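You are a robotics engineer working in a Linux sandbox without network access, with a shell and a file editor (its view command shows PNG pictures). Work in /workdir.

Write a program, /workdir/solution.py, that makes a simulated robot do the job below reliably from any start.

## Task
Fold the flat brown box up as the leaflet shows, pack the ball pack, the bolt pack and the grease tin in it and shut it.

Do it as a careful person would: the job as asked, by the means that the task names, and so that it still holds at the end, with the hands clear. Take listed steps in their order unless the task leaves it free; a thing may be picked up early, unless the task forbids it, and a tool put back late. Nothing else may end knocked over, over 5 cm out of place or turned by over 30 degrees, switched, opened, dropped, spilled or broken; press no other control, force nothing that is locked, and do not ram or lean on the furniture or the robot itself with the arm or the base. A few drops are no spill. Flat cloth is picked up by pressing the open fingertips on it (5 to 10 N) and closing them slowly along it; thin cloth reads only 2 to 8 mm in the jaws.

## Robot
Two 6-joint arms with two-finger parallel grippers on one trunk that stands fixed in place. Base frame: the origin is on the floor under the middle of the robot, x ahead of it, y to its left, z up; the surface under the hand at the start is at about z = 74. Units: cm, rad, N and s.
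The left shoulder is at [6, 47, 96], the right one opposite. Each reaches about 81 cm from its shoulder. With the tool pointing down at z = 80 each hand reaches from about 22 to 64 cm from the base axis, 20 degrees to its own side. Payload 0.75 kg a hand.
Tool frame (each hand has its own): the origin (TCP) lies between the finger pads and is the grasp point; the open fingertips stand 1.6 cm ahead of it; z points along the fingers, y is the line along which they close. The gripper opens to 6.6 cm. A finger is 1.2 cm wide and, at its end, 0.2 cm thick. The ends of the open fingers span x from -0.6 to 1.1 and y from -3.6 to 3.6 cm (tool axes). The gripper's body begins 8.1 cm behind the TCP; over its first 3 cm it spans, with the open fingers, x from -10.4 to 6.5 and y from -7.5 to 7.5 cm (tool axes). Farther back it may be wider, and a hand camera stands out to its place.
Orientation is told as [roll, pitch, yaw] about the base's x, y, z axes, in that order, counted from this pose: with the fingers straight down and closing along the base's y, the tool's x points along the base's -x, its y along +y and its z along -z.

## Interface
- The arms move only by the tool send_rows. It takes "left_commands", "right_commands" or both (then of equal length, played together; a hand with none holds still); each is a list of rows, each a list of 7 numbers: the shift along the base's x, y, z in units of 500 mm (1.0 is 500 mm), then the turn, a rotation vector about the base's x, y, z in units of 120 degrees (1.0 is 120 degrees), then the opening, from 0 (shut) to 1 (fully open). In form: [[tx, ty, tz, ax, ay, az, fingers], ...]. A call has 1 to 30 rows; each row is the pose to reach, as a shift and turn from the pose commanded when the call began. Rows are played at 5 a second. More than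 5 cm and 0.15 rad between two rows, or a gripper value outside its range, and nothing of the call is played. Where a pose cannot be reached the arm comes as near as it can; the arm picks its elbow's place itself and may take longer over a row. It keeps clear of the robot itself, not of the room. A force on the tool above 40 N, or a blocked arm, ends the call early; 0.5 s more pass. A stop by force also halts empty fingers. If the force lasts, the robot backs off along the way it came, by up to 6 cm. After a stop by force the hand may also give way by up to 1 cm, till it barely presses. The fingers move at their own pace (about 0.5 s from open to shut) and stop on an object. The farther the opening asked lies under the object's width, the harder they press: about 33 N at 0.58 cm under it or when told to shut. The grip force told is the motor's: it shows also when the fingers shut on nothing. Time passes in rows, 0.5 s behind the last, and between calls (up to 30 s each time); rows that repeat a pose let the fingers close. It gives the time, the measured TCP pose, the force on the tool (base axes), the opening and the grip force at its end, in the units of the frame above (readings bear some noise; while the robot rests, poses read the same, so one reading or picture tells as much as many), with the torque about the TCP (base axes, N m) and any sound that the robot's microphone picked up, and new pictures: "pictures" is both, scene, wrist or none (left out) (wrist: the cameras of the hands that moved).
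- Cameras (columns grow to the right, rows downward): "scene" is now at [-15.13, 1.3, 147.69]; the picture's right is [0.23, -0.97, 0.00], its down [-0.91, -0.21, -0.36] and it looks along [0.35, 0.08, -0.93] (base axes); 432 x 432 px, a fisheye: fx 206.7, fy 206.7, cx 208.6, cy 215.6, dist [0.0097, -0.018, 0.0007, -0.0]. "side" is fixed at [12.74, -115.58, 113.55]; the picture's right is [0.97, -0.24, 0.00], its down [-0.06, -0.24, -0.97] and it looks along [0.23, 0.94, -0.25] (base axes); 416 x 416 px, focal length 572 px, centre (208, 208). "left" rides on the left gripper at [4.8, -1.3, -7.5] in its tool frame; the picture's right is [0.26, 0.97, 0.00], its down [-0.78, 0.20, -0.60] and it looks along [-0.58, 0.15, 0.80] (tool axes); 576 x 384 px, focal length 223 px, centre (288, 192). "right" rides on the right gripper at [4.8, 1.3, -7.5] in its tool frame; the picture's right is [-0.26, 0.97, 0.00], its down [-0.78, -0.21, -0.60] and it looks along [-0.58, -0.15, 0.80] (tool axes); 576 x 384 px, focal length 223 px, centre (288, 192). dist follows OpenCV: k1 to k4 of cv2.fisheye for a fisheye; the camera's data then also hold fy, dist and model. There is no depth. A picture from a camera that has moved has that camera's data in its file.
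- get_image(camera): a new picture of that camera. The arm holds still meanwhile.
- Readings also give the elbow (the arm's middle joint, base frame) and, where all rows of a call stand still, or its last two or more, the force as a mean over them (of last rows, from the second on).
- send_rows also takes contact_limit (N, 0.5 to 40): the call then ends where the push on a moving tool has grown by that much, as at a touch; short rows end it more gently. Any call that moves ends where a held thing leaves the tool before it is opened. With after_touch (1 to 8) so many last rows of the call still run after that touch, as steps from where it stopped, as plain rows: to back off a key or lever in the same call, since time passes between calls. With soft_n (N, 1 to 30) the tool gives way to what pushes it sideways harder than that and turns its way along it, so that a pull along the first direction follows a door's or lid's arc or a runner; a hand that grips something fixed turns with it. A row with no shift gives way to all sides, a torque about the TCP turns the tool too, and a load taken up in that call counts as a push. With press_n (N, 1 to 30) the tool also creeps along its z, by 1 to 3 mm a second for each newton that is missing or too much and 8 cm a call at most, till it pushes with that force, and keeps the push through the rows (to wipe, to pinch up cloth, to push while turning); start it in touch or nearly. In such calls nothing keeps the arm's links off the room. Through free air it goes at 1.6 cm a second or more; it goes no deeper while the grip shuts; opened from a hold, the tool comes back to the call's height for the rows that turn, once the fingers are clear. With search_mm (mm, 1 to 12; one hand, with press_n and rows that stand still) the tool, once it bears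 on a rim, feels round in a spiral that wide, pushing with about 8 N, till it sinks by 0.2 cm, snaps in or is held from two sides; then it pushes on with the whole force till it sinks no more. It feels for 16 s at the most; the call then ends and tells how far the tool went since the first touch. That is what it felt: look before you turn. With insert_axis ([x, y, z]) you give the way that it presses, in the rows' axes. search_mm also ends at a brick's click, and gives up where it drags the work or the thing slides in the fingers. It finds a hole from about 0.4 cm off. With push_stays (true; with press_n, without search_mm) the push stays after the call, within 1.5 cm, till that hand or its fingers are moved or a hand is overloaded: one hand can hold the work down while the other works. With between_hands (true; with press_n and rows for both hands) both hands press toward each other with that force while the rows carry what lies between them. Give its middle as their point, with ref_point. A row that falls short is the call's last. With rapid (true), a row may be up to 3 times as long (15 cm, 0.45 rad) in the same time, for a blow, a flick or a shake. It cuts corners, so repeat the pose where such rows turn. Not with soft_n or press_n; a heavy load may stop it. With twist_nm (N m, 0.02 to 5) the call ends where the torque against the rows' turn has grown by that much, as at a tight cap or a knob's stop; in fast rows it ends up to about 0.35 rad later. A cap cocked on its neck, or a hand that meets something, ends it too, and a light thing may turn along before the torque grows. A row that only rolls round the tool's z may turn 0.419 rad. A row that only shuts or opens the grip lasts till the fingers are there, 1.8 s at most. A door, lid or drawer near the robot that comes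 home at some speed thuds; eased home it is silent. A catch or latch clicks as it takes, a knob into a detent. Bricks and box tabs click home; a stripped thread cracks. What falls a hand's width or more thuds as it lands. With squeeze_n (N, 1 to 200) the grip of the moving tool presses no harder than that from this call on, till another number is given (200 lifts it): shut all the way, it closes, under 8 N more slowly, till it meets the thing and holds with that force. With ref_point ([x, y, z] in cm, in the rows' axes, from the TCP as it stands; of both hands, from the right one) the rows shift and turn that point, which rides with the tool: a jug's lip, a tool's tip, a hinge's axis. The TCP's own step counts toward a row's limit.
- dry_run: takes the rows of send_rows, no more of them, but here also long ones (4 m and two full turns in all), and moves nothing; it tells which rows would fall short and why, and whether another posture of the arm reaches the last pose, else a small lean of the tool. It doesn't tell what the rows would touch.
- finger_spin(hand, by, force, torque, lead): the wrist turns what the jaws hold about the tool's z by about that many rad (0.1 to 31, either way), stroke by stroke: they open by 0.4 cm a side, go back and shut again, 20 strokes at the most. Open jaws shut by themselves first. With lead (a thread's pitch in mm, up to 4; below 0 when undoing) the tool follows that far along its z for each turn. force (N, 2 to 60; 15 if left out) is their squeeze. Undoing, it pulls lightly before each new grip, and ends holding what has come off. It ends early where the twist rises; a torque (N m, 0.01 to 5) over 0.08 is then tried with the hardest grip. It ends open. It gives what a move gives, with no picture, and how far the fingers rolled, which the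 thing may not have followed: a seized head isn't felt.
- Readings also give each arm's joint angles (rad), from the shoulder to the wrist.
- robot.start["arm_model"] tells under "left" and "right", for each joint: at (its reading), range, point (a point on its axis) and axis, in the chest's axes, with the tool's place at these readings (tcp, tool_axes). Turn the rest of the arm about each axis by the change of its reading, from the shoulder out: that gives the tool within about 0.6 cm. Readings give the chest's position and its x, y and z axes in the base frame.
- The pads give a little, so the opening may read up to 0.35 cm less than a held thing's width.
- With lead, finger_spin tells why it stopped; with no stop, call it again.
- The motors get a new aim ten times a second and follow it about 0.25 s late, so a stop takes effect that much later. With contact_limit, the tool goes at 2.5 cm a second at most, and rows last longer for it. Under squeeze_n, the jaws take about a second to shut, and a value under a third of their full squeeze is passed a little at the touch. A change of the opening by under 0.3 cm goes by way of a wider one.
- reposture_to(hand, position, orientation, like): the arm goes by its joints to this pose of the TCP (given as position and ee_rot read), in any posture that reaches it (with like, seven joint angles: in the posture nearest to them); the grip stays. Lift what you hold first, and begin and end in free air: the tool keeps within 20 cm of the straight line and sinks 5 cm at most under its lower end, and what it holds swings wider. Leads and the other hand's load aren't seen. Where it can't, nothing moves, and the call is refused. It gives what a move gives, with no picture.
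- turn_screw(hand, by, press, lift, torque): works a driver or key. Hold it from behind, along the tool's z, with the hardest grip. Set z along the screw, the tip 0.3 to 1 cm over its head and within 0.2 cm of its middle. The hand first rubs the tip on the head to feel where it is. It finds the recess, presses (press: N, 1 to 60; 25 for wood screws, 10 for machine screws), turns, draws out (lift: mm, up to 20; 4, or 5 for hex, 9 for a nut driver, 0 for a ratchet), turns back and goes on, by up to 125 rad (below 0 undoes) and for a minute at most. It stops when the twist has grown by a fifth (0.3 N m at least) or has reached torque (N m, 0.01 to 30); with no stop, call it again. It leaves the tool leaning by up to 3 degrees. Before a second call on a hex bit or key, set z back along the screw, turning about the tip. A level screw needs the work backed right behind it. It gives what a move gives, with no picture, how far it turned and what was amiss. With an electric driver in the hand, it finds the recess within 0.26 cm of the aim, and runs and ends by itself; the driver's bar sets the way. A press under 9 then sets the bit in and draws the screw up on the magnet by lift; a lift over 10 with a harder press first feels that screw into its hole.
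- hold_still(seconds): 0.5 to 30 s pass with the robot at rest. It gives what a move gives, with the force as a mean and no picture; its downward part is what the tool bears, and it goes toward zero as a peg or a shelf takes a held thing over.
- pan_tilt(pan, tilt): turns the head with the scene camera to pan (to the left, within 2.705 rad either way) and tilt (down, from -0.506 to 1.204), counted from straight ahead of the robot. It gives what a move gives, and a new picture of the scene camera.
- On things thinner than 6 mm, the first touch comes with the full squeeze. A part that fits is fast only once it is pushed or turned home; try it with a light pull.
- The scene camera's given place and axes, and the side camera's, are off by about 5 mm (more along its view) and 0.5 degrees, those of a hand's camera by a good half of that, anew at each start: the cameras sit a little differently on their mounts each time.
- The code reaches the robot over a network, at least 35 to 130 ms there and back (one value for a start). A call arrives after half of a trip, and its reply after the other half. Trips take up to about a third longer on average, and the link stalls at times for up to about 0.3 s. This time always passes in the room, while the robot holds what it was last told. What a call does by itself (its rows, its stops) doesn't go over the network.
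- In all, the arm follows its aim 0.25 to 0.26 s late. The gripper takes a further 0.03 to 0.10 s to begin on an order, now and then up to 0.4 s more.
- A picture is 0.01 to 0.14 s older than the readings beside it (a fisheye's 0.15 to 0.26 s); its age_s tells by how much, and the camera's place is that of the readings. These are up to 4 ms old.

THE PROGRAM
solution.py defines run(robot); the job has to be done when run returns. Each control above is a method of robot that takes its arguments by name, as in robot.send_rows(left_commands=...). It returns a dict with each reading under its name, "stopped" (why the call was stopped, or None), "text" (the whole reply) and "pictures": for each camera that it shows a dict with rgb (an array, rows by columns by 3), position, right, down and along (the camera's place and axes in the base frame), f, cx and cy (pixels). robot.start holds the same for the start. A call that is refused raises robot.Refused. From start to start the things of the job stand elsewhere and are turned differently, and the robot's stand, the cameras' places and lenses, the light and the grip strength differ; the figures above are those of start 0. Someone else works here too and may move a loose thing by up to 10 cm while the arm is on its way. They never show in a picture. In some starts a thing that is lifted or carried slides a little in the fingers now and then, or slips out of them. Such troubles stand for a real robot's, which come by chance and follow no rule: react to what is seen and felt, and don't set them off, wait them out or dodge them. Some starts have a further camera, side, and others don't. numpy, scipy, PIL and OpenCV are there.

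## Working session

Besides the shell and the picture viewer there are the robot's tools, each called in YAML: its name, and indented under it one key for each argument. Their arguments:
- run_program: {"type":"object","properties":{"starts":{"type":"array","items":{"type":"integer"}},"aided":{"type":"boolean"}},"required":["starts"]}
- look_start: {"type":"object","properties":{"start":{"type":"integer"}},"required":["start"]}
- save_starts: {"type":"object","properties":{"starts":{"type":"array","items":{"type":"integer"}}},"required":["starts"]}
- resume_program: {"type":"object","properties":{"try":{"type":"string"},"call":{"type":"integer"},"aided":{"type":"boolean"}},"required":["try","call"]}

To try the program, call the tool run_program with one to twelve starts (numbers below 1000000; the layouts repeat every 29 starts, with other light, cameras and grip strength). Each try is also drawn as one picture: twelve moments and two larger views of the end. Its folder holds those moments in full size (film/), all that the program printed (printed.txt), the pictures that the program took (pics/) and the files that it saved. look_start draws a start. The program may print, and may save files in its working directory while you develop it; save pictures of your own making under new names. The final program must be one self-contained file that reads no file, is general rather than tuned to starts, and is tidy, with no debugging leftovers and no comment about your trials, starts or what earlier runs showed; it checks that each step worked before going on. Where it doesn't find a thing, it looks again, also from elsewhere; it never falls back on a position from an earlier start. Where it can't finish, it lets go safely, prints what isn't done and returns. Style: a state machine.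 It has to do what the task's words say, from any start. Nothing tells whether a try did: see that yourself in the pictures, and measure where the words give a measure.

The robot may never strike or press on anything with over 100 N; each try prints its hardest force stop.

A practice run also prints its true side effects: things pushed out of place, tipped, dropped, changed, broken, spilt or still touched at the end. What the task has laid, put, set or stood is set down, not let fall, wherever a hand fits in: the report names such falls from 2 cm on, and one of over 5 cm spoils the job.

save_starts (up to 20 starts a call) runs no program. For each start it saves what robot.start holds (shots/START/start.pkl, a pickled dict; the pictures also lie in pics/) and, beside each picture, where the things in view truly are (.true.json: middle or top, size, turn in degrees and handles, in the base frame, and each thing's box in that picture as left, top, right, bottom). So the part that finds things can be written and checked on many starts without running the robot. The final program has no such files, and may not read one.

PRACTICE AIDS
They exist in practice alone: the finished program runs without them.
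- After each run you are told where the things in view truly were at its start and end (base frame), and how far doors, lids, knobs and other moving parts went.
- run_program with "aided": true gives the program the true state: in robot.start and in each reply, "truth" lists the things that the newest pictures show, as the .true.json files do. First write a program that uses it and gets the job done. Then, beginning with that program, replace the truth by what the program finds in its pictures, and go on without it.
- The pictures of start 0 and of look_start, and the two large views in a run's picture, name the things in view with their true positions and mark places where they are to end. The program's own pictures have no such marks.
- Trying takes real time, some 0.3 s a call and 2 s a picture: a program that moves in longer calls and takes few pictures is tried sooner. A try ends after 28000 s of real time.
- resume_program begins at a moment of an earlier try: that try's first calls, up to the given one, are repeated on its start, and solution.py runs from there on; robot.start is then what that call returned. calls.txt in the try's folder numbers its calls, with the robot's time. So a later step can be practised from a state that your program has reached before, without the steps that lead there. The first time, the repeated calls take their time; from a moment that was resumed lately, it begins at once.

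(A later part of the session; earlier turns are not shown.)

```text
truly, parts that move: flat brown box right front ear turns from 90 (shut) to 0 (open) degrees: -0 at the start, -54.9 to 144.5 on the way, 89.6 at the end; flat brown box right side turns from 90 (shut) to 0 (open) degrees: -0 at the start, -0 to 153.7 on the way, 89.5 at the end; flat brown box front wall turns from 90 (shut) to 0 (open) degrees: -0 at the start, -0.1 to 90.5 on the way, 89.5 at the end; flat brown box wall top turns from 90 (shut) to 0 (open) degrees: -0 at the start, -0.4 to 96.7 on the way, 88.5 at the end; flat brown box inner wall turns from 90 (shut) to 0 (open) degrees: -0 at the start, -0 to 109.8 on the way, 90.7 at the end; flat brown box right back ear turns from 90 (shut) to 0 (open) degrees: 0 at the start, -54.8 to 144.4 on the way, 90 at the end; flat brown box back wall turns from 90 (shut) to 0 (open) degrees: -0 at the start, -0.7 to 90.5 on the way, 90.4 at the end; flat brown box left front ear turns from 90 (shut) to 0 (open) degrees: -0 at the start, -69.5 to 146.5 on the way, 89.6 at the end
The box is folded, packed and shut.

start 169: the program ran to its end; ended at 719 s after 384 calls; force stops 0; side effects: none; picture: runs/076_start169/film.png
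truly, at the start (base frame, cm): flat brown box middle [29.1, -10.4, 74.1], turned 178.0 degrees; ball pack middle [37.6, 21.3, 75.0], turned -36.0 degrees; flat brown box inside top [29.1, -10.6, 74.3], turned 178.0 degrees; bolt pack middle [28.4, 16.9, 75.0], turned 145.0 degrees; grease tin middle [48.0, 25.9, 75.0], turned -176.0 degrees; flat brown box left side middle [40.4, -10.9, 74.1], turned to -0.0 degrees (shut 90.0, open 0.0); flat brown box back wall middle [28.6, -21.3, 74.1], turned to -0.0 degrees (shut 90.0, open 0.0); flat brown box left back ear middle [39.9, -21.6, 74.1], turned to 0.0 degrees (shut 90.0, open 0.0); flat brown box front wall middle [29.5, 0.4, 74.1], turned to -0.0 degrees (shut 90.0, open 0.0); flat brown box left front ear middle [40.8, -0.1, 74.1], turned to -0.0 degrees (shut 90.0, open 0.0); flat brown box wall top middle [29.6, 3.4, 74.1], turned to -0.0 degrees (shut 90.0, open 0.0); leaflet middle [59.7, -14.0, 87.3], turned -90.0 degrees; flat brown box inner wall middle [29.7, 6.3, 74.1], turned to -0.0 degrees (shut 90.0, open 0.0); flat brown box lid middle [28.2, -31.5, 74.1], turned to 0.0 degrees (shut 90.0, open 0.0); flat brown box left lid wing middle [38.4, -32.3, 74.1], turned to 0.0 degrees (shut 90.0, open 0.0); flat brown box lid flap middle [27.8, -41.4, 74.1], turned to 0.0 degrees (shut 90.0, open 0.0)
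truly, at the end (base frame, cm): flat brown box middle [38.0, -2.5, 74.1], turned -174.0 degrees; ball pack middle [34.9, 0.1, 75.3], turned -85.0 degrees; flat brown box inside top [38.0, -2.7, 74.3], turned -174.0 degrees; bolt pack middle [41.1, 0.4, 75.3], turned 94.0 degrees; grease tin middle [38.8, -6.2, 75.3], turned -172.0 degrees; flat brown box wall top middle [37.3, 5.3, 79.5], turned to 88.8 degrees (shut 90.0, open 0.0); flat brown box front wall middle [37.2, 5.6, 76.8], turned to 89.5 degrees (shut 90.0, open 0.0); flat brown box left front ear middle [43.0, 5.8, 76.8], turned to 89.6 degrees (shut 90.0, open 0.0); flat brown box inner wall middle [37.3, 4.9, 76.9], turned to 90.4 degrees (shut 90.0, open 0.0); flat brown box lid flap middle [37.3, 4.6, 76.6], turned to 88.2 degrees (shut 90.0, open 0.0); masking tape middle [62.0, 29.0, 75.2], turned -90.0 degrees; flat brown box back wall middle [38.8, -10.6, 76.8], turned to 90.4 degrees (shut 90.0, open 0.0); stapler arm middle [63.5, -49.1, 78.1], turned to -0.0 degrees (shut 0.0, open 9.0); flat brown box left back ear middle [44.5, -9.8, 76.8], turned to 90.0 degrees (shut 90.0, open 0.0); leaflet middle [60.0, -13.9, 87.3], turned -90.0 degrees; glue stick middle [65.0, 16.0, 78.8], turned -90.0 degrees
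truly, parts that move: flat brown box left side turns from 90 (shut) to 0 (open) degrees: -0 at the start, -0 to 157.9 on the way, 89.5 at the end; flat brown box back wall turns from 90 (shut) to 0 (open) degrees: -0 at the start, -1.8 to 90.5 on the way, 90.4 at the end; flat brown box left back ear turns from 90 (shut) to 0 (open) degrees: 0 at the start, -67.4 to 144.5 on the way, 90 at the end; flat brown box front wall turns from 90 (shut) to 0 (open) degrees: -0 at the start, -0.7 to 90.5 on the way, 89.5 at the end; flat brown box left front ear turns from 90 (shut) to 0 (open) degrees: -0 at the start, -68.5 to 146.1 on the way, 89.6 at the end; flat brown box wall top turns from 90 (shut) to 0 (open) degrees: -0 at the start, -0.3 to 97.1 on the way, 88.8 at the end; flat brown box inner wall turns from 90 (shut) to 0 (open) degrees: -0 at the start, -0 to 108.8 on the way, 90.4 at the end; flat brown box lid turns from 90 (shut) to 0 (open) degrees: 0 at the start, -6.2 to 92 on the way, 92 at the end
The box is folded, packed and shut.

start 172: the program ran to its end; ended at 710 s after 384 calls; force stops 0; side effects: none; picture: runs/076_start172/film.png
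truly, at the start (base frame, cm): flat brown box middle [39.2, -19.1, 74.1], turned -167.0 degrees; ball pack middle [30.9, 19.4, 75.0], turned 7.0 degrees; flat brown box inside top [39.3, -19.3, 74.3], turned -167.0 degrees; bolt pack middle [48.7, 10.9, 75.0], turned -26.0 degrees; grease tin middle [48.8, 1.8, 75.0], turned -12.0 degrees; flat brown box right front ear middle [25.7, -11.2, 74.1], turned to -0.0 degrees (shut 90.0, open 0.0); flat brown box right side middle [28.2, -21.7, 74.1], turned to 0.0 degrees (shut 90.0, open 0.0); flat brown box front wall middle [36.7, -8.6, 74.1], turned to -0.0 degrees (shut 90.0, open 0.0); flat brown box wall top middle [36.0, -5.6, 74.1], turned to -0.0 degrees (shut 90.0, open 0.0); flat brown box inner wall middle [35.3, -2.8, 74.1], turned to -0.0 degrees (shut 90.0, open 0.0); flat brown box right back ear middle [30.7, -32.2, 74.1], turned to 0.0 degrees (shut 90.0, open 0.0); flat brown box back wall middle [41.7, -29.6, 74.1], turned to -0.0 degrees (shut 90.0, open 0.0); flat brown box left front ear middle [47.7, -6.0, 74.1], turned to -0.0 degrees (shut 90.0, open 0.0); flat brown box left side middle [50.2, -16.5, 74.1], turned to -0.0 degrees (shut 90.0, open 0.0); flat brown box left back ear middle [52.7, -26.9, 74.1], turned to 0.0 degrees (shut 90.0, open 0.0); flat brown box right lid wing middle [34.2, -42.3, 74.1], turned to 0.0 degrees (shut 90.0, open 0.0)
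truly, at the end (base frame, cm): flat brown box middle [38.9, -3.3, 74.1], turned -175.0 degrees; ball pack middle [35.9, -0.5, 75.3], turned -85.0 degrees; flat brown box inside top [38.9, -3.4, 74.3], turned -175.0 degrees; bolt pack middle [41.8, 0.2, 75.3], turned -86.0 degrees; grease tin middle [39.2, -6.7, 75.3], turned -39.0 degrees; flat brown box wall top middle [38.2, 4.6, 79.5], turned to 88.1 degrees (shut 90.0, open 0.0); flat brown box front wall middle [38.2, 4.9, 76.8], turned to 89.5 degrees (shut 90.0, open 0.0); flat brown box inner wall middle [38.2, 4.2, 76.9], turned to 91.1 degrees (shut 90.0, open 0.0); flat brown box left front ear middle [43.9, 5.0, 76.8], turned to 89.6 degrees (shut 90.0, open 0.0); flat brown box right front ear middle [32.5, 4.0, 76.8], turned to 89.6 degrees (shut 90.0, open 0.0); flat brown box right back ear middle [33.9, -11.5, 76.8], turned to 91.9 degrees (shut 90.0, open 0.0); flat brown box lid flap middle [38.3, 3.8, 76.6], turned to 88.3 degrees (shut 90.0, open 0.0); flat brown box back wall middle [39.6, -11.4, 76.8], turned to 90.5 degrees (shut 90.0, open 0.0); flat brown box left back ear middle [45.3, -10.5, 76.8], turned to 91.1 degrees (shut 90.0, open 0.0); leaflet middle [69.7, -24.0, 87.3], turned -90.0 degrees; flat brown box lid middle [38.9, -3.7, 79.1], turned to 92.0 degrees (shut 90.0, open 0.0)
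truly, parts that move: flat brown box right front ear turns from 90 (shut) to 0 (open) degrees: -0 at the start, -57.3 to 144.5 on the way, 89.6 at the end; flat brown box right side turns from 90 (shut) to 0 (open) degrees: 0 at the start, 0 to 154.4 on the way, 89.6 at the end; flat brown box front wall turns from 90 (shut) to 0 (open) degrees: -0 at the start, -0.7 to 90.5 on the way, 89.5 at the end; flat brown box wall top turns from 90 (shut) to 0 (open) degrees: -0 at the start, -0.5 to 97.3 on the way, 88.1 at the end; flat brown box inner wall turns from 90 (shut) to 0 (open) degrees: -0 at the start, -0 to 108.7 on the way, 91.1 at the end; flat brown box right back ear turns from 90 (shut) to 0 (open) degrees: 0 at the start, -57.3 to 145.1 on the way, 91.9 at the end; flat brown box back wall turns from 90 (shut) to 0 (open) degrees: -0 at the start, -0.8 to 90.5 on the way, 90.5 at the end; flat brown box left front ear turns from 90 (shut) to 0 (open) degrees: -0 at the start, -70.6 to 146.3 on the way, 89.6 at the end
The box is folded, packed and shut.

start 146: the program ran to its end; ended at 700 s after 385 calls; force stops 0; side effects: none; picture: runs/076_start146/film.png
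truly, at the start (base frame, cm): flat brown box middle [38.9, -7.2, 74.1], turned 154.0 degrees; ball pack middle [30.5, 18.0, 75.0], turned -75.0 degrees; flat brown box inside top [38.8, -7.3, 74.3], turned 154.0 degrees; bolt pack middle [45.0, 20.7, 75.0], turned -58.0 degrees; grease tin middle [60.4, 14.5, 75.0], turned -17.0 degrees; flat brown box right front ear middle [33.5, 7.5, 74.1], turned to -0.0 degrees (shut 90.0, open 0.0); flat brown box inner wall middle [46.3, 7.9, 74.1], turned to -0.0 degrees (shut 90.0, open 0.0); flat brown box wall top middle [45.0, 5.2, 74.1], turned to -0.0 degrees (shut 90.0, open 0.0); flat brown box front wall middle [43.7, 2.6, 74.1], turned to -0.0 degrees (shut 90.0, open 0.0); flat brown box right back ear middle [24.0, -11.8, 74.1], turned to 0.0 degrees (shut 90.0, open 0.0); flat brown box right side middle [28.7, -2.2, 74.1], turned to -0.0 degrees (shut 90.0, open 0.0); flat brown box back wall middle [34.1, -16.9, 74.1], turned to -0.0 degrees (shut 90.0, open 0.0); flat brown box right lid wing middle [20.2, -21.9, 74.1], turned to 0.0 degrees (shut 90.0, open 0.0); flat brown box lid middle [29.6, -26.1, 74.1], turned to 0.0 degrees (shut 90.0, open 0.0); flat brown box left back ear middle [44.3, -21.8, 74.1], turned to 0.0 degrees (shut 90.0, open 0.0); flat brown box left front ear middle [53.8, -2.5, 74.1], turned to -0.0 degrees (shut 90.0, open 0.0)
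truly, at the end (base frame, cm): flat brown box middle [38.6, -3.4, 74.1], turned -174.0 degrees; ball pack middle [35.3, -0.8, 75.3], turned -85.0 degrees; flat brown box inside top [38.6, -3.6, 74.3], turned -174.0 degrees; bolt pack middle [41.6, -0.4, 75.3], turned -84.0 degrees; grease tin middle [39.1, -6.9, 75.3], turned -41.0 degrees; flat brown box wall top middle [37.7, 4.4, 79.5], turned to 88.5 degrees (shut 90.0, open 0.0); flat brown box front wall middle [37.7, 4.8, 76.8], turned to 89.5 degrees (shut 90.0, open 0.0); flat brown box left front ear middle [43.4, 5.0, 76.8], turned to 89.6 degrees (shut 90.0, open 0.0); flat brown box inner wall middle [37.8, 4.0, 76.9], turned to 90.7 degrees (shut 90.0, open 0.0); flat brown box lid flap middle [37.8, 3.7, 76.6], turned to 88.2 degrees (shut 90.0, open 0.0); flat brown box right back ear middle [33.7, -11.8, 76.8], turned to 90.0 degrees (shut 90.0, open 0.0); flat brown box right front ear middle [32.0, 3.8, 76.8], turned to 89.6 degrees (shut 90.0, open 0.0); flat brown box back wall middle [39.5, -11.5, 76.8], turned to 90.5 degrees (shut 90.0, open 0.0); flat brown box left back ear middle [45.1, -10.5, 76.8], turned to 90.0 degrees (shut 90.0, open 0.0); flat brown box lid middle [38.6, -3.8, 79.1], turned to 92.0 degrees (shut 90.0, open 0.0); flat brown box left lid wing middle [46.8, -2.7, 77.1], turned to 88.0 degrees (shut 90.0, open 0.0)
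truly, parts that move: flat brown box right front ear turns from 90 (shut) to 0 (open) degrees: -0 at the start, -56.5 to 144.9 on the way, 89.6 at the end; flat brown box inner wall turns from 90 (shut) to 0 (open) degrees: -0 at the start, -0 to 108.6 on the way, 90.7 at the end; flat brown box wall top turns from 90 (shut) to 0 (open) degrees: -0 at the start, -0.3 to 97.1 on the way, 88.5 at the end; flat brown box front wall turns from 90 (shut) to 0 (open) degrees: -0 at the start, -2.3 to 90.5 on the way, 89.5 at the end; flat brown box right back ear turns from 90 (shut) to 0 (open) degrees: 0 at the start, -56.5 to 144.9 on the way, 90 at the end; flat brown box right side turns from 90 (shut) to 0 (open) degrees: -0 at the start, -0 to 154.1 on the way, 89.5 at the end; flat brown box back wall turns from 90 (shut) to 0 (open) degrees: -0 at the start, -0.9 to 90.5 on the way, 90.5 at the end; flat brown box right lid wing turns from 90 (shut) to 0 (open) degrees: 0 at the start, 0 to 117.3 on the way, 88 at the end
The box is folded, packed and shut.

start 148: the program ran to its end; ended at 689 s after 374 calls; force stops 0; side effects: none; picture: runs/076_start148/film.png
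truly, at the start (base frame, cm): flat brown box middle [40.8, -5.9, 74.1], turned 158.0 degrees; ball pack middle [30.8, 17.8, 75.0], turned -58.0 degrees; flat brown box inside top [40.7, -6.1, 74.3], turned 158.0 degrees; bolt pack middle [51.4, 17.1, 75.0], turned 53.0 degrees; grease tin middle [49.5, 25.8, 75.0], turned 107.0 degrees; flat brown box back wall middle [36.7, -15.9, 74.1], turned to -0.0 degrees (shut 90.0, open 0.0); flat brown box right side middle [30.3, -1.6, 74.1], turned to -0.0 degrees (shut 90.0, open 0.0); flat brown box right back ear middle [26.3, -11.6, 74.1], turned to 0.0 degrees (shut 90.0, open 0.0); flat brown box front wall middle [44.9, 4.1, 74.1], turned to -0.0 degrees (shut 90.0, open 0.0); flat brown box lid middle [32.8, -25.5, 74.1], turned to -0.0 degrees (shut 90.0, open 0.0); flat brown box right front ear middle [34.4, 8.3, 74.1], turned to -0.0 degrees (shut 90.0, open 0.0); flat brown box left side middle [51.3, -10.2, 74.1], turned to -0.0 degrees (shut 90.0, open 0.0); flat brown box left back ear middle [47.2, -20.1, 74.1], turned to 0.0 degrees (shut 90.0, open 0.0); flat brown box right lid wing middle [23.2, -21.9, 74.1], turned to 0.0 degrees (shut 90.0, open 0.0); flat brown box wall top middle [46.1, 6.9, 74.1], turned to -0.0 degrees (shut 90.0, open 0.0); flat brown box inner wall middle [47.2, 9.6, 74.1], turned to -0.0 degrees (shut 90.0, open 0.0)
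truly, at the end (base frame, cm): flat brown box middle [37.8, -4.0, 74.1], turned -173.0 degrees; ball pack middle [34.5, -1.1, 75.3], turned -84.0 degrees; flat brown box inside top [37.8, -4.2, 74.3], turned -173.0 degrees; bolt pack middle [40.4, -0.7, 75.3], turned -84.0 degrees; grease tin middle [38.1, -7.5, 75.3], turned 113.0 degrees; flat brown box wall top middle [36.8, 3.7, 79.5], turned to 89.4 degrees (shut 90.0, open 0.0); flat brown box right back ear middle [33.1, -12.5, 76.8], turned to 90.0 degrees (shut 90.0, open 0.0); flat brown box back wall middle [38.9, -12.1, 76.8], turned to 90.5 degrees (shut 90.0, open 0.0); flat brown box front wall middle [36.7, 4.1, 76.8], turned to 89.5 degrees (shut 90.0, open 0.0); flat brown box left front ear middle [42.5, 4.5, 76.8], turned to 89.6 degrees (shut 90.0, open 0.0); flat brown box inner wall middle [36.8, 3.4, 76.8], turned to 89.8 degrees (shut 90.0, open 0.0); flat brown box lid flap middle [36.9, 3.0, 76.6], turned to 88.2 degrees (shut 90.0, open 0.0); flat brown box right front ear middle [31.1, 3.0, 76.8], turned to 89.6 degrees (shut 90.0, open 0.0); flat brown box left back ear middle [44.5, -11.0, 76.8], turned to 90.0 degrees (shut 90.0, open 0.0); flat brown box lid middle [37.9, -4.5, 79.1], turned to 92.0 degrees (shut 90.0, open 0.0); flat brown box right lid wing middle [29.6, -5.3, 77.1], turned to 88.0 degrees (shut 90.0, open 0.0)
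truly, parts that move: flat brown box back wall turns from 90 (shut) to 0 (open) degrees: -0 at the start, -2 to 90.5 on the way, 90.5 at the end; flat brown box right side turns from 90 (shut) to 0 (open) degrees: -0 at the start, -0 to 152.8 on the way, 89.5 at the end; flat brown box right back ear turns from 90 (shut) to 0 (open) degrees: 0 at the start, -51.9 to 145.1 on the way, 90 at the end; flat brown box front wall turns from 90 (shut) to 0 (open) degrees: -0 at the start, -0.3 to 90.5 on the way, 89.5 at the end; flat brown box lid turns from 90 (shut) to 0 (open) degrees: -0 at the start, -2.6 to 92 on the way, 92 at the end; flat brown box right front ear turns from 90 (shut) to 0 (open) degrees: -0 at the start, -51.9 to 144.6 on the way, 89.6 at the end; flat brown box left side turns from 90 (shut) to 0 (open) degrees: -0 at the start, -0 to 158.4 on the way, 89.5 at the end; flat brown box left back ear turns from 90 (shut) to 0 (open) degrees: 0 at the start, -67.6 to 145.5 on the way, 90 at the end
The box is folded, packed and shut.

start 150: the program ran to its end; ended at 693 s after 379 calls; force stops 0; side effects: none; picture: runs/076_start150/film.png
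truly, at the start (base frame, cm): flat brown box middle [37.2, -16.6, 74.1], turned -174.0 degrees; ball pack middle [29.7, 25.6, 75.0], turned 98.0 degrees; flat brown box inside top [37.2, -16.8, 74.3], turned -174.0 degrees; bolt pack middle [53.2, 10.7, 75.0], turned -98.0 degrees; grease tin middle [42.9, 12.5, 75.0], turned 4.0 degrees; flat brown box right front ear middle [24.9, -7.0, 74.1], turned to -0.0 degrees (shut 90.0, open 0.0); flat brown box right side middle [26.0, -17.7, 74.1], turned to -0.0 degrees (shut 90.0, open 0.0); flat brown box front wall middle [36.2, -5.8, 74.1], turned to -0.0 degrees (shut 90.0, open 0.0); flat brown box wall top middle [35.9, -2.9, 74.1], turned to -0.0 degrees (shut 90.0, open 0.0); flat brown box inner wall middle [35.6, 0.1, 74.1], turned to -0.0 degrees (shut 90.0, open 0.0); flat brown box right back ear middle [27.0, -28.4, 74.1], turned to 0.0 degrees (shut 90.0, open 0.0); flat brown box back wall middle [38.3, -27.4, 74.1], turned to -0.0 degrees (shut 90.0, open 0.0); flat brown box left front ear middle [47.4, -4.8, 74.1], turned to -0.0 degrees (shut 90.0, open 0.0); flat brown box left side middle [48.5, -15.5, 74.1], turned to -0.0 degrees (shut 90.0, open 0.0); flat brown box left back ear middle [49.5, -26.2, 74.1], turned to 0.0 degrees (shut 90.0, open 0.0); flat brown box right lid wing middle [29.1, -39.0, 74.1], turned to 0.0 degrees (shut 90.0, open 0.0)
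truly, at the end (base frame, cm): flat brown box middle [38.5, -3.9, 74.1], turned -176.0 degrees; ball pack middle [35.3, -1.4, 75.3], turned 94.0 degrees; flat brown box inside top [38.5, -4.0, 74.3], turned -176.0 degrees; bolt pack middle [41.3, -0.9, 75.3], turned -86.0 degrees; grease tin middle [38.7, -7.5, 75.3], turned 8.0 degrees; flat brown box wall top middle [37.9, 4.0, 79.5], turned to 88.7 degrees (shut 90.0, open 0.0); flat brown box front wall middle [37.9, 4.3, 76.8], turned to 89.5 degrees (shut 90.0, open 0.0); flat brown box inner wall middle [37.9, 3.6, 76.9], turned to 90.6 degrees (shut 90.0, open 0.0); flat brown box left front ear middle [43.6, 4.4, 76.8], turned to 89.6 degrees (shut 90.0, open 0.0); flat brown box right back ear middle [33.3, -12.1, 76.8], turned to 90.0 degrees (shut 90.0, open 0.0); flat brown box lid flap middle [38.0, 3.3, 76.6], turned to 88.2 degrees (shut 90.0, open 0.0); flat brown box back wall middle [39.1, -12.0, 76.8], turned to 90.4 degrees (shut 90.0, open 0.0); flat brown box left back ear middle [44.8, -11.2, 76.8], turned to 90.0 degrees (shut 90.0, open 0.0); leaflet middle [64.4, -19.2, 87.3], turned -89.0 degrees; masking tape middle [67.0, 24.0, 75.2], turned -90.0 degrees; flat brown box lid middle [38.5, -4.3, 79.1], turned to 92.0 degrees (shut 90.0, open 0.0)
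truly, parts that move: flat brown box right front ear turns from 90 (shut) to 0 (open) degrees: -0 at the start, -51.9 to 144.9 on the way, 89.6 at the end; flat brown box right side turns from 90 (shut) to 0 (open) degrees: -0 at the start, -0 to 152.8 on the way, 89.5 at the end; flat brown box front wall turns from 90 (shut) to 0 (open) degrees: -0 at the start, -0.2 to 90.5 on the way, 89.5 at the end; flat brown box wall top turns from 90 (shut) to 0 (open) degrees: -0 at the start, -0.3 to 97.6 on the way, 88.7 at the end; flat brown box inner wall turns from 90 (shut) to 0 (open) degrees: -0 at the start, -0 to 109.7 on the way, 90.6 at the end; flat brown box right back ear turns from 90 (shut) to 0 (open) degrees: 0 at the start, -51.9 to 144.8 on the way, 90 at the end; flat brown box back wall turns from 90 (shut) to 0 (open) degrees: -0 at the start, -1.8 to 90.5 on the way, 90.4 at the end; flat brown box left front ear turns from 90 (shut) to 0 (open) degrees: -0 at the start, -69.4 to 146.3 on the way, 89.6 at the end
The box is folded, packed and shut.

start 153: the program ran to its end; ended at 705 s after 381 calls; force stops 0; side effects: none; picture: runs/076_start153/film.png
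truly, at the start (base frame, cm): flat brown box middle [36.0, -15.1, 74.1], turned 176.0 degrees; ball pack middle [28.0, 9.9, 75.0], turned -86.0 degrees; flat brown box inside top [36.0, -15.3, 74.3], turned 176.0 degrees; bolt pack middle [44.8, 10.4, 75.0], turned -20.0 degrees; grease tin middle [55.1, 8.5, 75.0], turned -89.0 degrees; flat brown box right side middle [24.7, -14.4, 74.1], turned to -0.0 degrees (shut 90.0, open 0.0); flat brown box front wall middle [36.7, -4.3, 74.1], turned to -0.0 degrees (shut 90.0, open 0.0); flat brown box back wall middle [35.3, -25.9, 74.1], turned to -0.0 degrees (shut 90.0, open 0.0); flat brown box right front ear middle [25.5, -3.6, 74.1], turned to -0.0 degrees (shut 90.0, open 0.0); flat brown box wall top middle [36.9, -1.3, 74.1], turned to -0.0 degrees (shut 90.0, open 0.0); flat brown box right back ear middle [24.0, -25.1, 74.1], turned to 0.0 degrees (shut 90.0, open 0.0); flat brown box inner wall middle [37.1, 1.6, 74.1], turned to -0.0 degrees (shut 90.0, open 0.0); flat brown box left side middle [47.3, -15.9, 74.1], turned to -0.0 degrees (shut 90.0, open 0.0); flat brown box left front ear middle [48.0, -5.2, 74.1], turned to -0.0 degrees (shut 90.0, open 0.0); flat brown box left back ear middle [46.5, -26.6, 74.1], turned to 0.0 degrees (shut 90.0, open 0.0); flat brown box lid middle [34.6, -36.2, 74.1], turned to 0.0 degrees (shut 90.0, open 0.0)
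truly, at the end (base frame, cm): flat brown box middle [38.4, -3.4, 74.1], turned -176.0 degrees; ball pack middle [35.6, -1.1, 75.3], turned -86.0 degrees; flat brown box inside top [38.4, -3.6, 74.3], turned -176.0 degrees; bolt pack middle [41.4, -0.1, 75.3], turned -87.0 degrees; grease tin middle [38.6, -6.7, 75.3], turned -115.0 degrees; flat brown box wall top middle [37.7, 4.4, 79.5], turned to 87.9 degrees (shut 90.0, open 0.0); flat brown box front wall middle [37.7, 4.7, 76.8], turned to 89.5 degrees (shut 90.0, open 0.0); flat brown box inner wall middle [37.8, 4.0, 76.9], turned to 91.3 degrees (shut 90.0, open 0.0); flat brown box left front ear middle [43.5, 4.8, 76.8], turned to 89.6 degrees (shut 90.0, open 0.0); flat brown box right back ear middle [33.2, -11.7, 76.8], turned to 90.0 degrees (shut 90.0, open 0.0); flat brown box back wall middle [39.0, -11.6, 76.8], turned to 90.4 degrees (shut 90.0, open 0.0); flat brown box right front ear middle [32.0, 3.9, 76.8], turned to 89.6 degrees (shut 90.0, open 0.0); flat brown box lid flap middle [37.8, 3.7, 76.6], turned to 88.2 degrees (shut 90.0, open 0.0); flat brown box left back ear middle [44.7, -10.8, 76.8], turned to 90.0 degrees (shut 90.0, open 0.0); leaflet middle [64.3, -19.5, 87.3], turned -92.0 degrees; masking tape middle [67.0, 24.0, 75.2], turned -90.0 degrees
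truly, parts that move: flat brown box right side turns from 90 (shut) to 0 (open) degrees: -0 at the start, -0 to 152.9 on the way, 89.5 at the end; flat brown box front wall turns from 90 (shut) to 0 (open) degrees: -0 at the start, -1 to 90.5 on the way, 89.5 at the end; flat brown box back wall turns from 90 (shut) to 0 (open) degrees: -0 at the start, -1.6 to 90.5 on the way, 90.4 at the end; flat brown box right front ear turns from 90 (shut) to 0 (open) degrees: -0 at the start, -52.3 to 144.7 on the way, 89.6 at the end; flat brown box wall top turns from 90 (shut) to 0 (open) degrees: -0 at the start, -0.1 to 97.9 on the way, 87.9 at the end; flat brown box right back ear turns from 90 (shut) to 0 (open) degrees: 0 at the start, -52.3 to 144.9 on the way, 90 at the end; flat brown box inner wall turns from 90 (shut) to 0 (open) degrees: -0 at the start, -0 to 108.8 on the way, 91.3 at the end; flat brown box left side turns from 90 (shut) to 0 (open) degrees: -0 at the start, -0 to 156.9 on the way, 89.5 at the end
The box is folded, packed and shut.

start 155: the program ran to its end; ended at 707 s after 366 calls; force stops 0; side effects: none; picture: runs/076_start155/film.png
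truly, at the start (base frame, cm): flat brown box middle [37.2, -9.1, 74.1], turned -178.0 degrees; ball pack middle [41.8, 13.8, 75.0], turned -167.0 degrees; flat brown box inside top [37.2, -9.2, 74.3], turned -178.0 degrees; bolt pack middle [51.6, 19.8, 75.0], turned 133.0 degrees; grease tin middle [34.9, 24.9, 75.0], turned 126.0 degrees; flat brown box right side middle [25.9, -9.4, 74.1], turned to -0.0 degrees (shut 90.0, open 0.0); flat brown box inner wall middle [36.8, 7.7, 74.1], turned to -0.0 degrees (shut 90.0, open 0.0); flat brown box right front ear middle [25.7, 1.4, 74.1], turned to -0.0 degrees (shut 90.0, open 0.0); flat brown box wall top middle [36.9, 4.7, 74.1], turned to -0.0 degrees (shut 90.0, open 0.0); flat brown box front wall middle [36.9, 1.7, 74.1], turned to -0.0 degrees (shut 90.0, open 0.0); flat brown box right back ear middle [26.2, -20.1, 74.1], turned to 0.0 degrees (shut 90.0, open 0.0); flat brown box back wall middle [37.5, -19.9, 74.1], turned to -0.0 degrees (shut 90.0, open 0.0); flat brown box left front ear middle [48.2, 2.0, 74.1], turned to -0.0 degrees (shut 90.0, open 0.0); flat brown box left side middle [48.6, -8.8, 74.1], turned to -0.0 degrees (shut 90.0, open 0.0); flat brown box right lid wing middle [27.6, -30.8, 74.1], turned to 0.0 degrees (shut 90.0, open 0.0); flat brown box left back ear middle [48.8, -19.5, 74.1], turned to 0.0 degrees (shut 90.0, open 0.0)
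truly, at the end (base frame, cm): flat brown box middle [38.6, -3.8, 74.1], turned -173.0 degrees; ball pack middle [35.6, -1.5, 75.3], turned 95.0 degrees; flat brown box inside top [38.7, -4.0, 74.3], turned -173.0 degrees; bolt pack middle [41.6, -1.0, 75.3], turned 96.0 degrees; grease tin middle [39.3, -7.5, 75.3], turned 132.0 degrees; flat brown box wall top middle [37.7, 4.0, 79.5], turned to 78.6 degrees (shut 90.0, open 0.0); flat brown box front wall middle [37.6, 4.3, 76.8], turned to 89.6 degrees (shut 90.0, open 0.0); flat brown box right back ear middle [33.9, -12.3, 76.8], turned to 90.0 degrees (shut 90.0, open 0.0); flat brown box inner wall middle [37.7, 3.6, 77.0], turned to 100.4 degrees (shut 90.0, open 0.0); flat brown box left front ear middle [43.3, 4.7, 76.8], turned to 89.6 degrees (shut 90.0, open 0.0); flat brown box back wall middle [39.7, -11.9, 76.8], turned to 90.5 degrees (shut 90.0, open 0.0); flat brown box lid flap middle [37.8, 3.3, 76.6], turned to 88.3 degrees (shut 90.0, open 0.0); flat brown box right front ear middle [32.0, 3.3, 76.8], turned to 89.6 degrees (shut 90.0, open 0.0); flat brown box left back ear middle [45.3, -10.9, 76.8], turned to 90.0 degrees (shut 90.0, open 0.0); flat brown box lid middle [38.7, -4.3, 79.1], turned to 92.0 degrees (shut 90.0, open 0.0); flat brown box right lid wing middle [30.5, -5.0, 77.1], turned to 88.0 degrees (shut 90.0, open 0.0)
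truly, parts that move: flat brown box right side turns from 90 (shut) to 0 (open) degrees: -0 at the start, -0 to 152.6 on the way, 89.5 at the end; flat brown box inner wall turns from 90 (shut) to 0 (open) degrees: -0 at the start, -0 to 110.4 on the way, 100.4 at the end; flat brown box right front ear turns from 90 (shut) to 0 (open) degrees: -0 at the start, -51.4 to 144.4 on the way, 89.6 at the end; flat brown box wall top turns from 90 (shut) to 0 (open) degrees: -0 at the start, -0.3 to 81.4 on the way, 78.6 at the end; flat brown box front wall turns from 90 (shut) to 0 (open) degrees: -0 at the start, -0.3 to 90.5 on the way, 89.6 at the end; flat brown box right back ear turns from 90 (shut) to 0 (open) degrees: 0 at the start, -51.3 to 144.3 on the way, 90 at the end; flat brown box back wall turns from 90 (shut) to 0 (open) degrees: -0 at the start, -1.2 to 90.5 on the way, 90.5 at the end; flat brown box left front ear turns from 90 (shut) to 0 (open) degrees: -0 at the start, -69.2 to 145.9 on the way, 89.6 at the end
The box is folded, packed and shut.

start 157: the program ran to its end; ended at 682 s after 374 calls; force stops 0; side effects: none; picture: runs/076_start157/film.png
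truly, at the start (base frame, cm): flat brown box middle [43.5, -8.3, 74.1], turned 174.0 degrees; ball pack middle [31.2, 21.9, 75.0], turned -119.0 degrees; flat brown box inside top [43.5, -8.5, 74.3], turned 174.0 degrees; bolt pack middle [60.9, 26.3, 75.0], turned 112.0 degrees; grease tin middle [57.4, 13.7, 75.0], turned 44.0 degrees; flat brown box right side middle [32.3, -7.2, 74.1], turned to -0.0 degrees (shut 90.0, open 0.0); flat brown box right front ear middle [33.3, 3.5, 74.1], turned to -0.0 degrees (shut 90.0, open 0.0); flat brown box right back ear middle [31.2, -17.9, 74.1], turned to 0.0 degrees (shut 90.0, open 0.0); flat brown box inner wall middle [45.1, 8.4, 74.1], turned to -0.0 degrees (shut 90.0, open 0.0); flat brown box front wall middle [44.6, 2.5, 74.1], turned to -0.0 degrees (shut 90.0, open 0.0); flat brown box back wall middle [42.5, -19.1, 74.1], turned to -0.0 degrees (shut 90.0, open 0.0); flat brown box wall top middle [44.9, 5.4, 74.1], turned to -0.0 degrees (shut 90.0, open 0.0); flat brown box right lid wing middle [31.2, -28.7, 74.1], turned to 0.0 degrees (shut 90.0, open 0.0); flat brown box lid middle [41.5, -29.3, 74.1], turned to 0.0 degrees (shut 90.0, open 0.0); flat brown box left side middle [54.8, -9.4, 74.1], turned to -0.0 degrees (shut 90.0, open 0.0); flat brown box left front ear middle [55.8, 1.3, 74.1], turned to -0.0 degrees (shut 90.0, open 0.0)
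truly, at the end (base frame, cm): flat brown box middle [39.5, -3.9, 74.1], turned -173.0 degrees; ball pack middle [36.1, -1.6, 75.3], turned -83.0 degrees; flat brown box inside top [39.6, -4.1, 74.3], turned -173.0 degrees; bolt pack middle [42.2, -0.7, 75.3], turned 97.0 degrees; grease tin middle [39.9, -7.4, 75.3], turned 4.0 degrees; flat brown box wall top middle [38.6, 3.9, 79.5], turned to 86.2 degrees (shut 90.0, open 0.0); flat brown box right back ear middle [34.8, -12.4, 76.8], turned to 90.0 degrees (shut 90.0, open 0.0); flat brown box front wall middle [38.6, 4.2, 76.8], turned to 89.5 degrees (shut 90.0, open 0.0); flat brown box back wall middle [40.5, -12.0, 76.8], turned to 90.4 degrees (shut 90.0, open 0.0); flat brown box left front ear middle [44.3, 4.5, 76.8], turned to 89.6 degrees (shut 90.0, open 0.0); flat brown box inner wall middle [38.6, 3.5, 76.9], turned to 93.0 degrees (shut 90.0, open 0.0); flat brown box lid flap middle [38.7, 3.2, 76.6], turned to 88.3 degrees (shut 90.0, open 0.0); flat brown box right front ear middle [32.9, 3.2, 76.8], turned to 89.6 degrees (shut 90.0, open 0.0); flat brown box left back ear middle [46.2, -11.0, 76.8], turned to 90.0 degrees (shut 90.0, open 0.0); flat brown box lid middle [39.6, -4.4, 79.1], turned to 92.0 degrees (shut 90.0, open 0.0); flat brown box right lid wing middle [31.4, -5.1, 77.1], turned to 88.0 degrees (shut 90.0, open 0.0)
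truly, parts that move: flat brown box right side turns from 90 (shut) to 0 (open) degrees: -0 at the start, -0 to 154.1 on the way, 89.5 at the end; flat brown box right front ear turns from 90 (shut) to 0 (open) degrees: -0 at the start, -56.6 to 145.3 on the way, 89.6 at the end; flat brown box right back ear turns from 90 (shut) to 0 (open) degrees: 0 at the start, -56.5 to 144.8 on the way, 90 at the end; flat brown box inner wall turns from 90 (shut) to 0 (open) degrees: -0 at the start, -0 to 108.5 on the way, 93 at the end; flat brown box front wall turns from 90 (shut) to 0 (open) degrees: -0 at the start, -0 to 90.5 on the way, 89.5 at the end; flat brown box back wall turns from 90 (shut) to 0 (open) degrees: -0 at the start, -1.8 to 90.5 on the way, 90.4 at the end; flat brown box wall top turns from 90 (shut) to 0 (open) degrees: -0 at the start, -0.3 to 98 on the way, 86.2 at the end; flat brown box right lid wing turns from 90 (shut) to 0 (open) degrees: 0 at the start, 0 to 116.5 on the way, 88 at the end
The box is folded, packed and shut.

start 160: the program ran to its end; ended at 758 s after 394 calls; force stops 1, the hardest at 40 N; side effects: none; picture: runs/076_start160/film.png
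truly, at the start (base frame, cm): flat brown box middle [33.5, -17.1, 74.1], turned -174.0 degrees; ball pack middle [32.1, 20.6, 75.0], turned -69.0 degrees; flat brown box inside top [33.5, -17.2, 74.3], turned -174.0 degrees; bolt pack middle [40.3, 13.5, 75.0], turned -43.0 degrees; grease tin middle [45.3, 4.9, 75.0], turned 167.0 degrees; flat brown box front wall middle [32.4, -6.3, 74.1], turned to -0.0 degrees (shut 90.0, open 0.0); flat brown box right side middle [22.2, -18.2, 74.1], turned to 0.0 degrees (shut 90.0, open 0.0); flat brown box wall top middle [32.1, -3.3, 74.1], turned to -0.0 degrees (shut 90.0, open 0.0); flat brown box back wall middle [34.6, -27.8, 74.1], turned to -0.0 degrees (shut 90.0, open 0.0); flat brown box left side middle [44.7, -15.9, 74.1], turned to -0.0 degrees (shut 90.0, open 0.0); flat brown box right front ear middle [21.2, -7.5, 74.1], turned to -0.0 degrees (shut 90.0, open 0.0); flat brown box inner wall middle [31.8, -0.4, 74.1], turned to -0.0 degrees (shut 90.0, open 0.0); flat brown box left front ear middle [43.7, -5.2, 74.1], turned to -0.0 degrees (shut 90.0, open 0.0); flat brown box right back ear middle [23.3, -28.9, 74.1], turned to 0.0 degrees (shut 90.0, open 0.0); flat brown box left back ear middle [45.8, -26.6, 74.1], turned to 0.0 degrees (shut 90.0, open 0.0); flat brown box lid middle [35.6, -38.1, 74.1], turned to 0.0 degrees (shut 90.0, open 0.0)
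truly, at the end (base frame, cm): flat brown box middle [38.8, -3.2, 74.1], turned -173.0 degrees; ball pack middle [35.8, -0.7, 75.3], turned -84.0 degrees; flat brown box inside top [38.8, -3.3, 74.3], turned -173.0 degrees; bolt pack middle [42.0, -0.2, 75.3], turned -85.0 degrees; grease tin middle [39.5, -6.8, 75.3], turned 173.0 degrees; flat brown box wall top middle [37.8, 4.6, 79.5], turned to 89.1 degrees (shut 90.0, open 0.0); flat brown box front wall middle [37.8, 4.9, 76.8], turned to 89.5 degrees (shut 90.0, open 0.0); flat brown box left front ear middle [43.5, 5.3, 76.8], turned to 89.6 degrees (shut 90.0, open 0.0); flat brown box inner wall middle [37.9, 4.2, 76.8], turned to 90.1 degrees (shut 90.0, open 0.0); flat brown box right back ear middle [34.1, -11.7, 76.8], turned to 90.0 degrees (shut 90.0, open 0.0); flat brown box lid flap middle [37.9, 3.9, 76.6], turned to 88.2 degrees (shut 90.0, open 0.0); flat brown box right front ear middle [32.1, 3.9, 76.8], turned to 89.6 degrees (shut 90.0, open 0.0); flat brown box back wall middle [39.9, -11.2, 76.8], turned to 90.5 degrees (shut 90.0, open 0.0); leaflet middle [63.5, -20.8, 87.3], turned -87.0 degrees; flat brown box left back ear middle [45.5, -10.2, 76.8], turned to 90.0 degrees (shut 90.0, open 0.0); masking tape middle [67.0, 24.0, 75.2], turned -90.0 degrees
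truly, parts that move: flat brown box front wall turns from 90 (shut) to 0 (open) degrees: -0 at the start, -0.9 to 90.5 on the way, 89.5 at the end; flat brown box right side turns from 90 (shut) to 0 (open) degrees: 0 at the start, 0 to 152.3 on the way, 89.6 at the end; flat brown box wall top turns from 90 (shut) to 0 (open) degrees: -0 at the start, -0.3 to 97.2 on the way, 89.1 at the end; flat brown box back wall turns from 90 (shut) to 0 (open) degrees: -0 at the start, -1 to 90.5 on the way, 90.5 at the end; flat brown box left side turns from 90 (shut) to 0 (open) degrees: -0 at the start, -0 to 158.1 on the way, 89.9 at the end; flat brown box right front ear turns from 90 (shut) to 0 (open) degrees: -0 at the start, -50.3 to 144.7 on the way, 89.6 at the end; flat brown box inner wall turns from 90 (shut) to 0 (open) degrees: -0 at the start, -0 to 109.7 on the way, 90.1 at the end; flat brown box left front ear turns from 90 (shut) to 0 (open) degrees: -0 at the start, -69 to 145.3 on the way, 89.6 at the end
Trouble in 'fold up the near side': stopped in row 7 (left hand): the force on the tool passed its limit at 40 N (the readings are from after the stop); the commanded pose is now the measured one
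The box is folded, packed and shut.
```

```bash
cd /workdir && mkdir -p keep/src_076 && cp src/*.py keep/src_076/; echo 165; grep -B8 -A8 "== TROUBLE" runs/076_start165/log.txt | cut -c1-170; grep -A22 "== pack the ball pack" runs/076_start165/log.txt | tail -22 | grep -E "item|CARRY" | cut -c1-150; echo 160; grep -B16 -A3 "== TROUBLE" runs/076_start160/log.txt | cut -c1-200
```

```text
165
316 t=570 |l [1.11 19.99 4.72] d[-0.02 -0.14 0.22] e0.6 F[1 -0 3] w6.60
317 item ball pack [39.1 24.7] 82.0 [38.8 24.9 75.0] 82.0
318 t=572 |l [0.98 20.02 0.51] d[-0.05 0.09 -0.09] e0.3 F[-2 1 2] w6.60
319 t=574 |l [0.99 20.05 0.47] d[-0.04 0.12 -0.13] e0.2 F[-0 1 4] w3.71
319 CARRY ball pack [39.1 24.7] 82.0 (-98.0, 0, False) -> [34.8 7.5]
320   ! stopped in row 8 (left hand): the held thing left the tool; the commanded pose is now the measured one
320 STOP stopped in row 8 (left hand): the held thing left the tool; the commanded pose is now the measured one
320 t=576 |l [-0.45 13.24 7.01] d[0.00 0.00 0.00] e0.0 F[4 -3 -1] w0.00
== TROUBLE pack the ball pack 320 stopped in row 8 (left hand): the held thing left the tool; the commanded pose is now the measured one
321 t=578 |l [-0.40 13.35 6.89] d[0.04 0.12 -0.12] e0.2 F[4 -3 -2] w2.01
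322 t=579 |l [-0.57 13.39 11.10] d[-0.12 0.18 0.09] e0.6 F[-0 0 -3] w2.01
323 t=580 |l [-2.52 17.28 16.14] d[-0.02 0.09 0.14] e0.7 F[4 -4 -1] w2.01
324 t=582 |r [0.20 -20.02 23.29] d[-0.02 -0.00 -0.02] e0.0 F[1 1 -1] w6.37
325 t=584 |r [0.17 -20.83 26.99] d[-0.03 0.06 -0.19] e0.3 F[0 0 -3] w6.37
326 t=585 |r [-1.75 -24.86 27.01] d[-0.01 0.06 -0.17] e0.2 F[4 3 1] w6.37
327 t=590 |l [-2.09 25.31 22.05] d[0.00 0.08 0.05] e0.2 F[4 -2 -0] w6.36 |r [-1.18 -42.66 22.05] d[-0.05 0.09 0.05] e0.4 F[5 2 1] w6.37
328 see scene 1 est[37.7 4.8] -0.8 T[37.4 5.1 74.1] -1 FS=91/90 NS=91/90 FFE=89/90 NFE=90/90 FBE=85/86 NBE=86/86 FW=91/90 WT=89/89 IW=90/90 BW=40/38 lid=-2/-0 FWG=68/68 N
333 item ball pack [39.2 24.9] 78.0 [38.7 24.9 75.0] 79.0
337 item ball pack [39.0 24.8] 78.0 [38.7 24.9 75.0] 79.0
339 CARRY ball pack [39.0 24.8] 78.0 (-102.0, 0, False) -> [34.8 7.5]
345 item ball pack [34.8 7.3] -90.0 [34.5 7.7 75.3] -90.0
348 item bolt pack [47.9 25.2] -2.0 [47.5 25.2 75.0] -1.0
160
88 t=144 |l [3.09 11.37 0.52] d[-0.39 -0.18 0.02] e1.1 F[-8 2 11] w6.59 |r [3.13 -19.10 0.26] d[0.04 -0.15 -0.11] e0.3 F[-8 -3 11] w6.61
89 t=146 |l [0.29 10.24 8.46] d[0.13 -0.03 -0.04] e0.1 F[0 -0 -3] w6.59 |r [0.07 -20.35 8.09] d[0.09 -0.12 -0.28] e0.2 F[-0 -0 -3] w6.61
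92 see left 1 est[39.6 -6.0] -0.2 T[39.9 -5.8 74.2] 0 FS=92/93 FFE=-19/-38 FBE=-35/-37
92 see right 1 est[39.5 -6.0] -0.3 T[39.9 -5.8 74.2] 0 FS=92/93 FFE=-19/-38 FBE=-35/-37
92 see scene 1 est[39.6 -5.9] -0.3 T[39.9 -5.8 74.2] 0 FS=93/93 FFE=-19/-38 FBE=-35/-37
92 SLID est[39.6 -5.9] -0.3 T[39.9 -5.8 74.2] 0 FS=93/93 FFE=-19/-38 FBE=-35/-37
93 t=149 |r [-11.63 -5.44 8.30] d[-0.16 0.06 -0.20] e0.4 F[-2 -5 0] w6.61
94 t=152 |l [2.45 0.40 1.97] d[-0.05 0.20 -0.10] e0.2 F[1 0 2] w6.59
95 see left 1 est[39.5 -5.9] -0.2 T[39.9 -5.8 74.2] 0 FS=92/92 FFE=-19/-38 FBE=-35/-37
96 t=153 |l [2.61 0.30 0.59] d[0.11 0.10 0.03] e1.1 F[1 1 25] w6.59
97 t=156 |r [-11.22 -5.46 1.62] d[0.06 0.04 -0.09] e0.3 F[-1 -1 2] w6.61
98 see right 1 est[39.6 -6.1] -1.1 T[40.0 -5.8 74.1] 0 FS=92/89 FFE=-19/-38 FBE=-35/-37
99 t=158 |r [-10.59 -5.67 0.41] d[0.09 -0.17 -0.10] e0.6 F[-18 -7 6] w6.61 |l [2.48 0.48 0.60] d[0.06 0.08 0.04] e1.3 F[0 7 25] w6.49
100   ! stopped in row 7 (left hand): the force on the tool passed its limit at 40 N (the readings are from after the stop); the commanded pose is now the measured one
100 STOP stopped in row 7 (left hand): the force on the tool passed its limit at 40 N (the readings are from after the stop); the commanded pose is now the measured one
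100 t=160 |r [-10.25 -5.73 1.10] d[0.00 0.00 0.00] e0.0 F[0 -0 2] w6.61
== TROUBLE fold up the near side 100 stopped in row 7 (left hand): the force on the tool passed its limit at 40 N (the readings are from after the stop); the commanded pose is now the measured one
101 t=162 |l [2.73 0.59 0.69] d[0.00 -0.01 0.01] e0.0 F[-1 -0 1] w6.60
102 t=164 |l [2.44 2.20 8.73] d[-0.26 -0.00 -0.27] e0.3 F[3 -3 -3] w6.60
103 t=165 |l [0.08 6.09 15.51] d[-0.55 -0.08 -0.49] e0.4 F[5 -5 -1] w6.60
```

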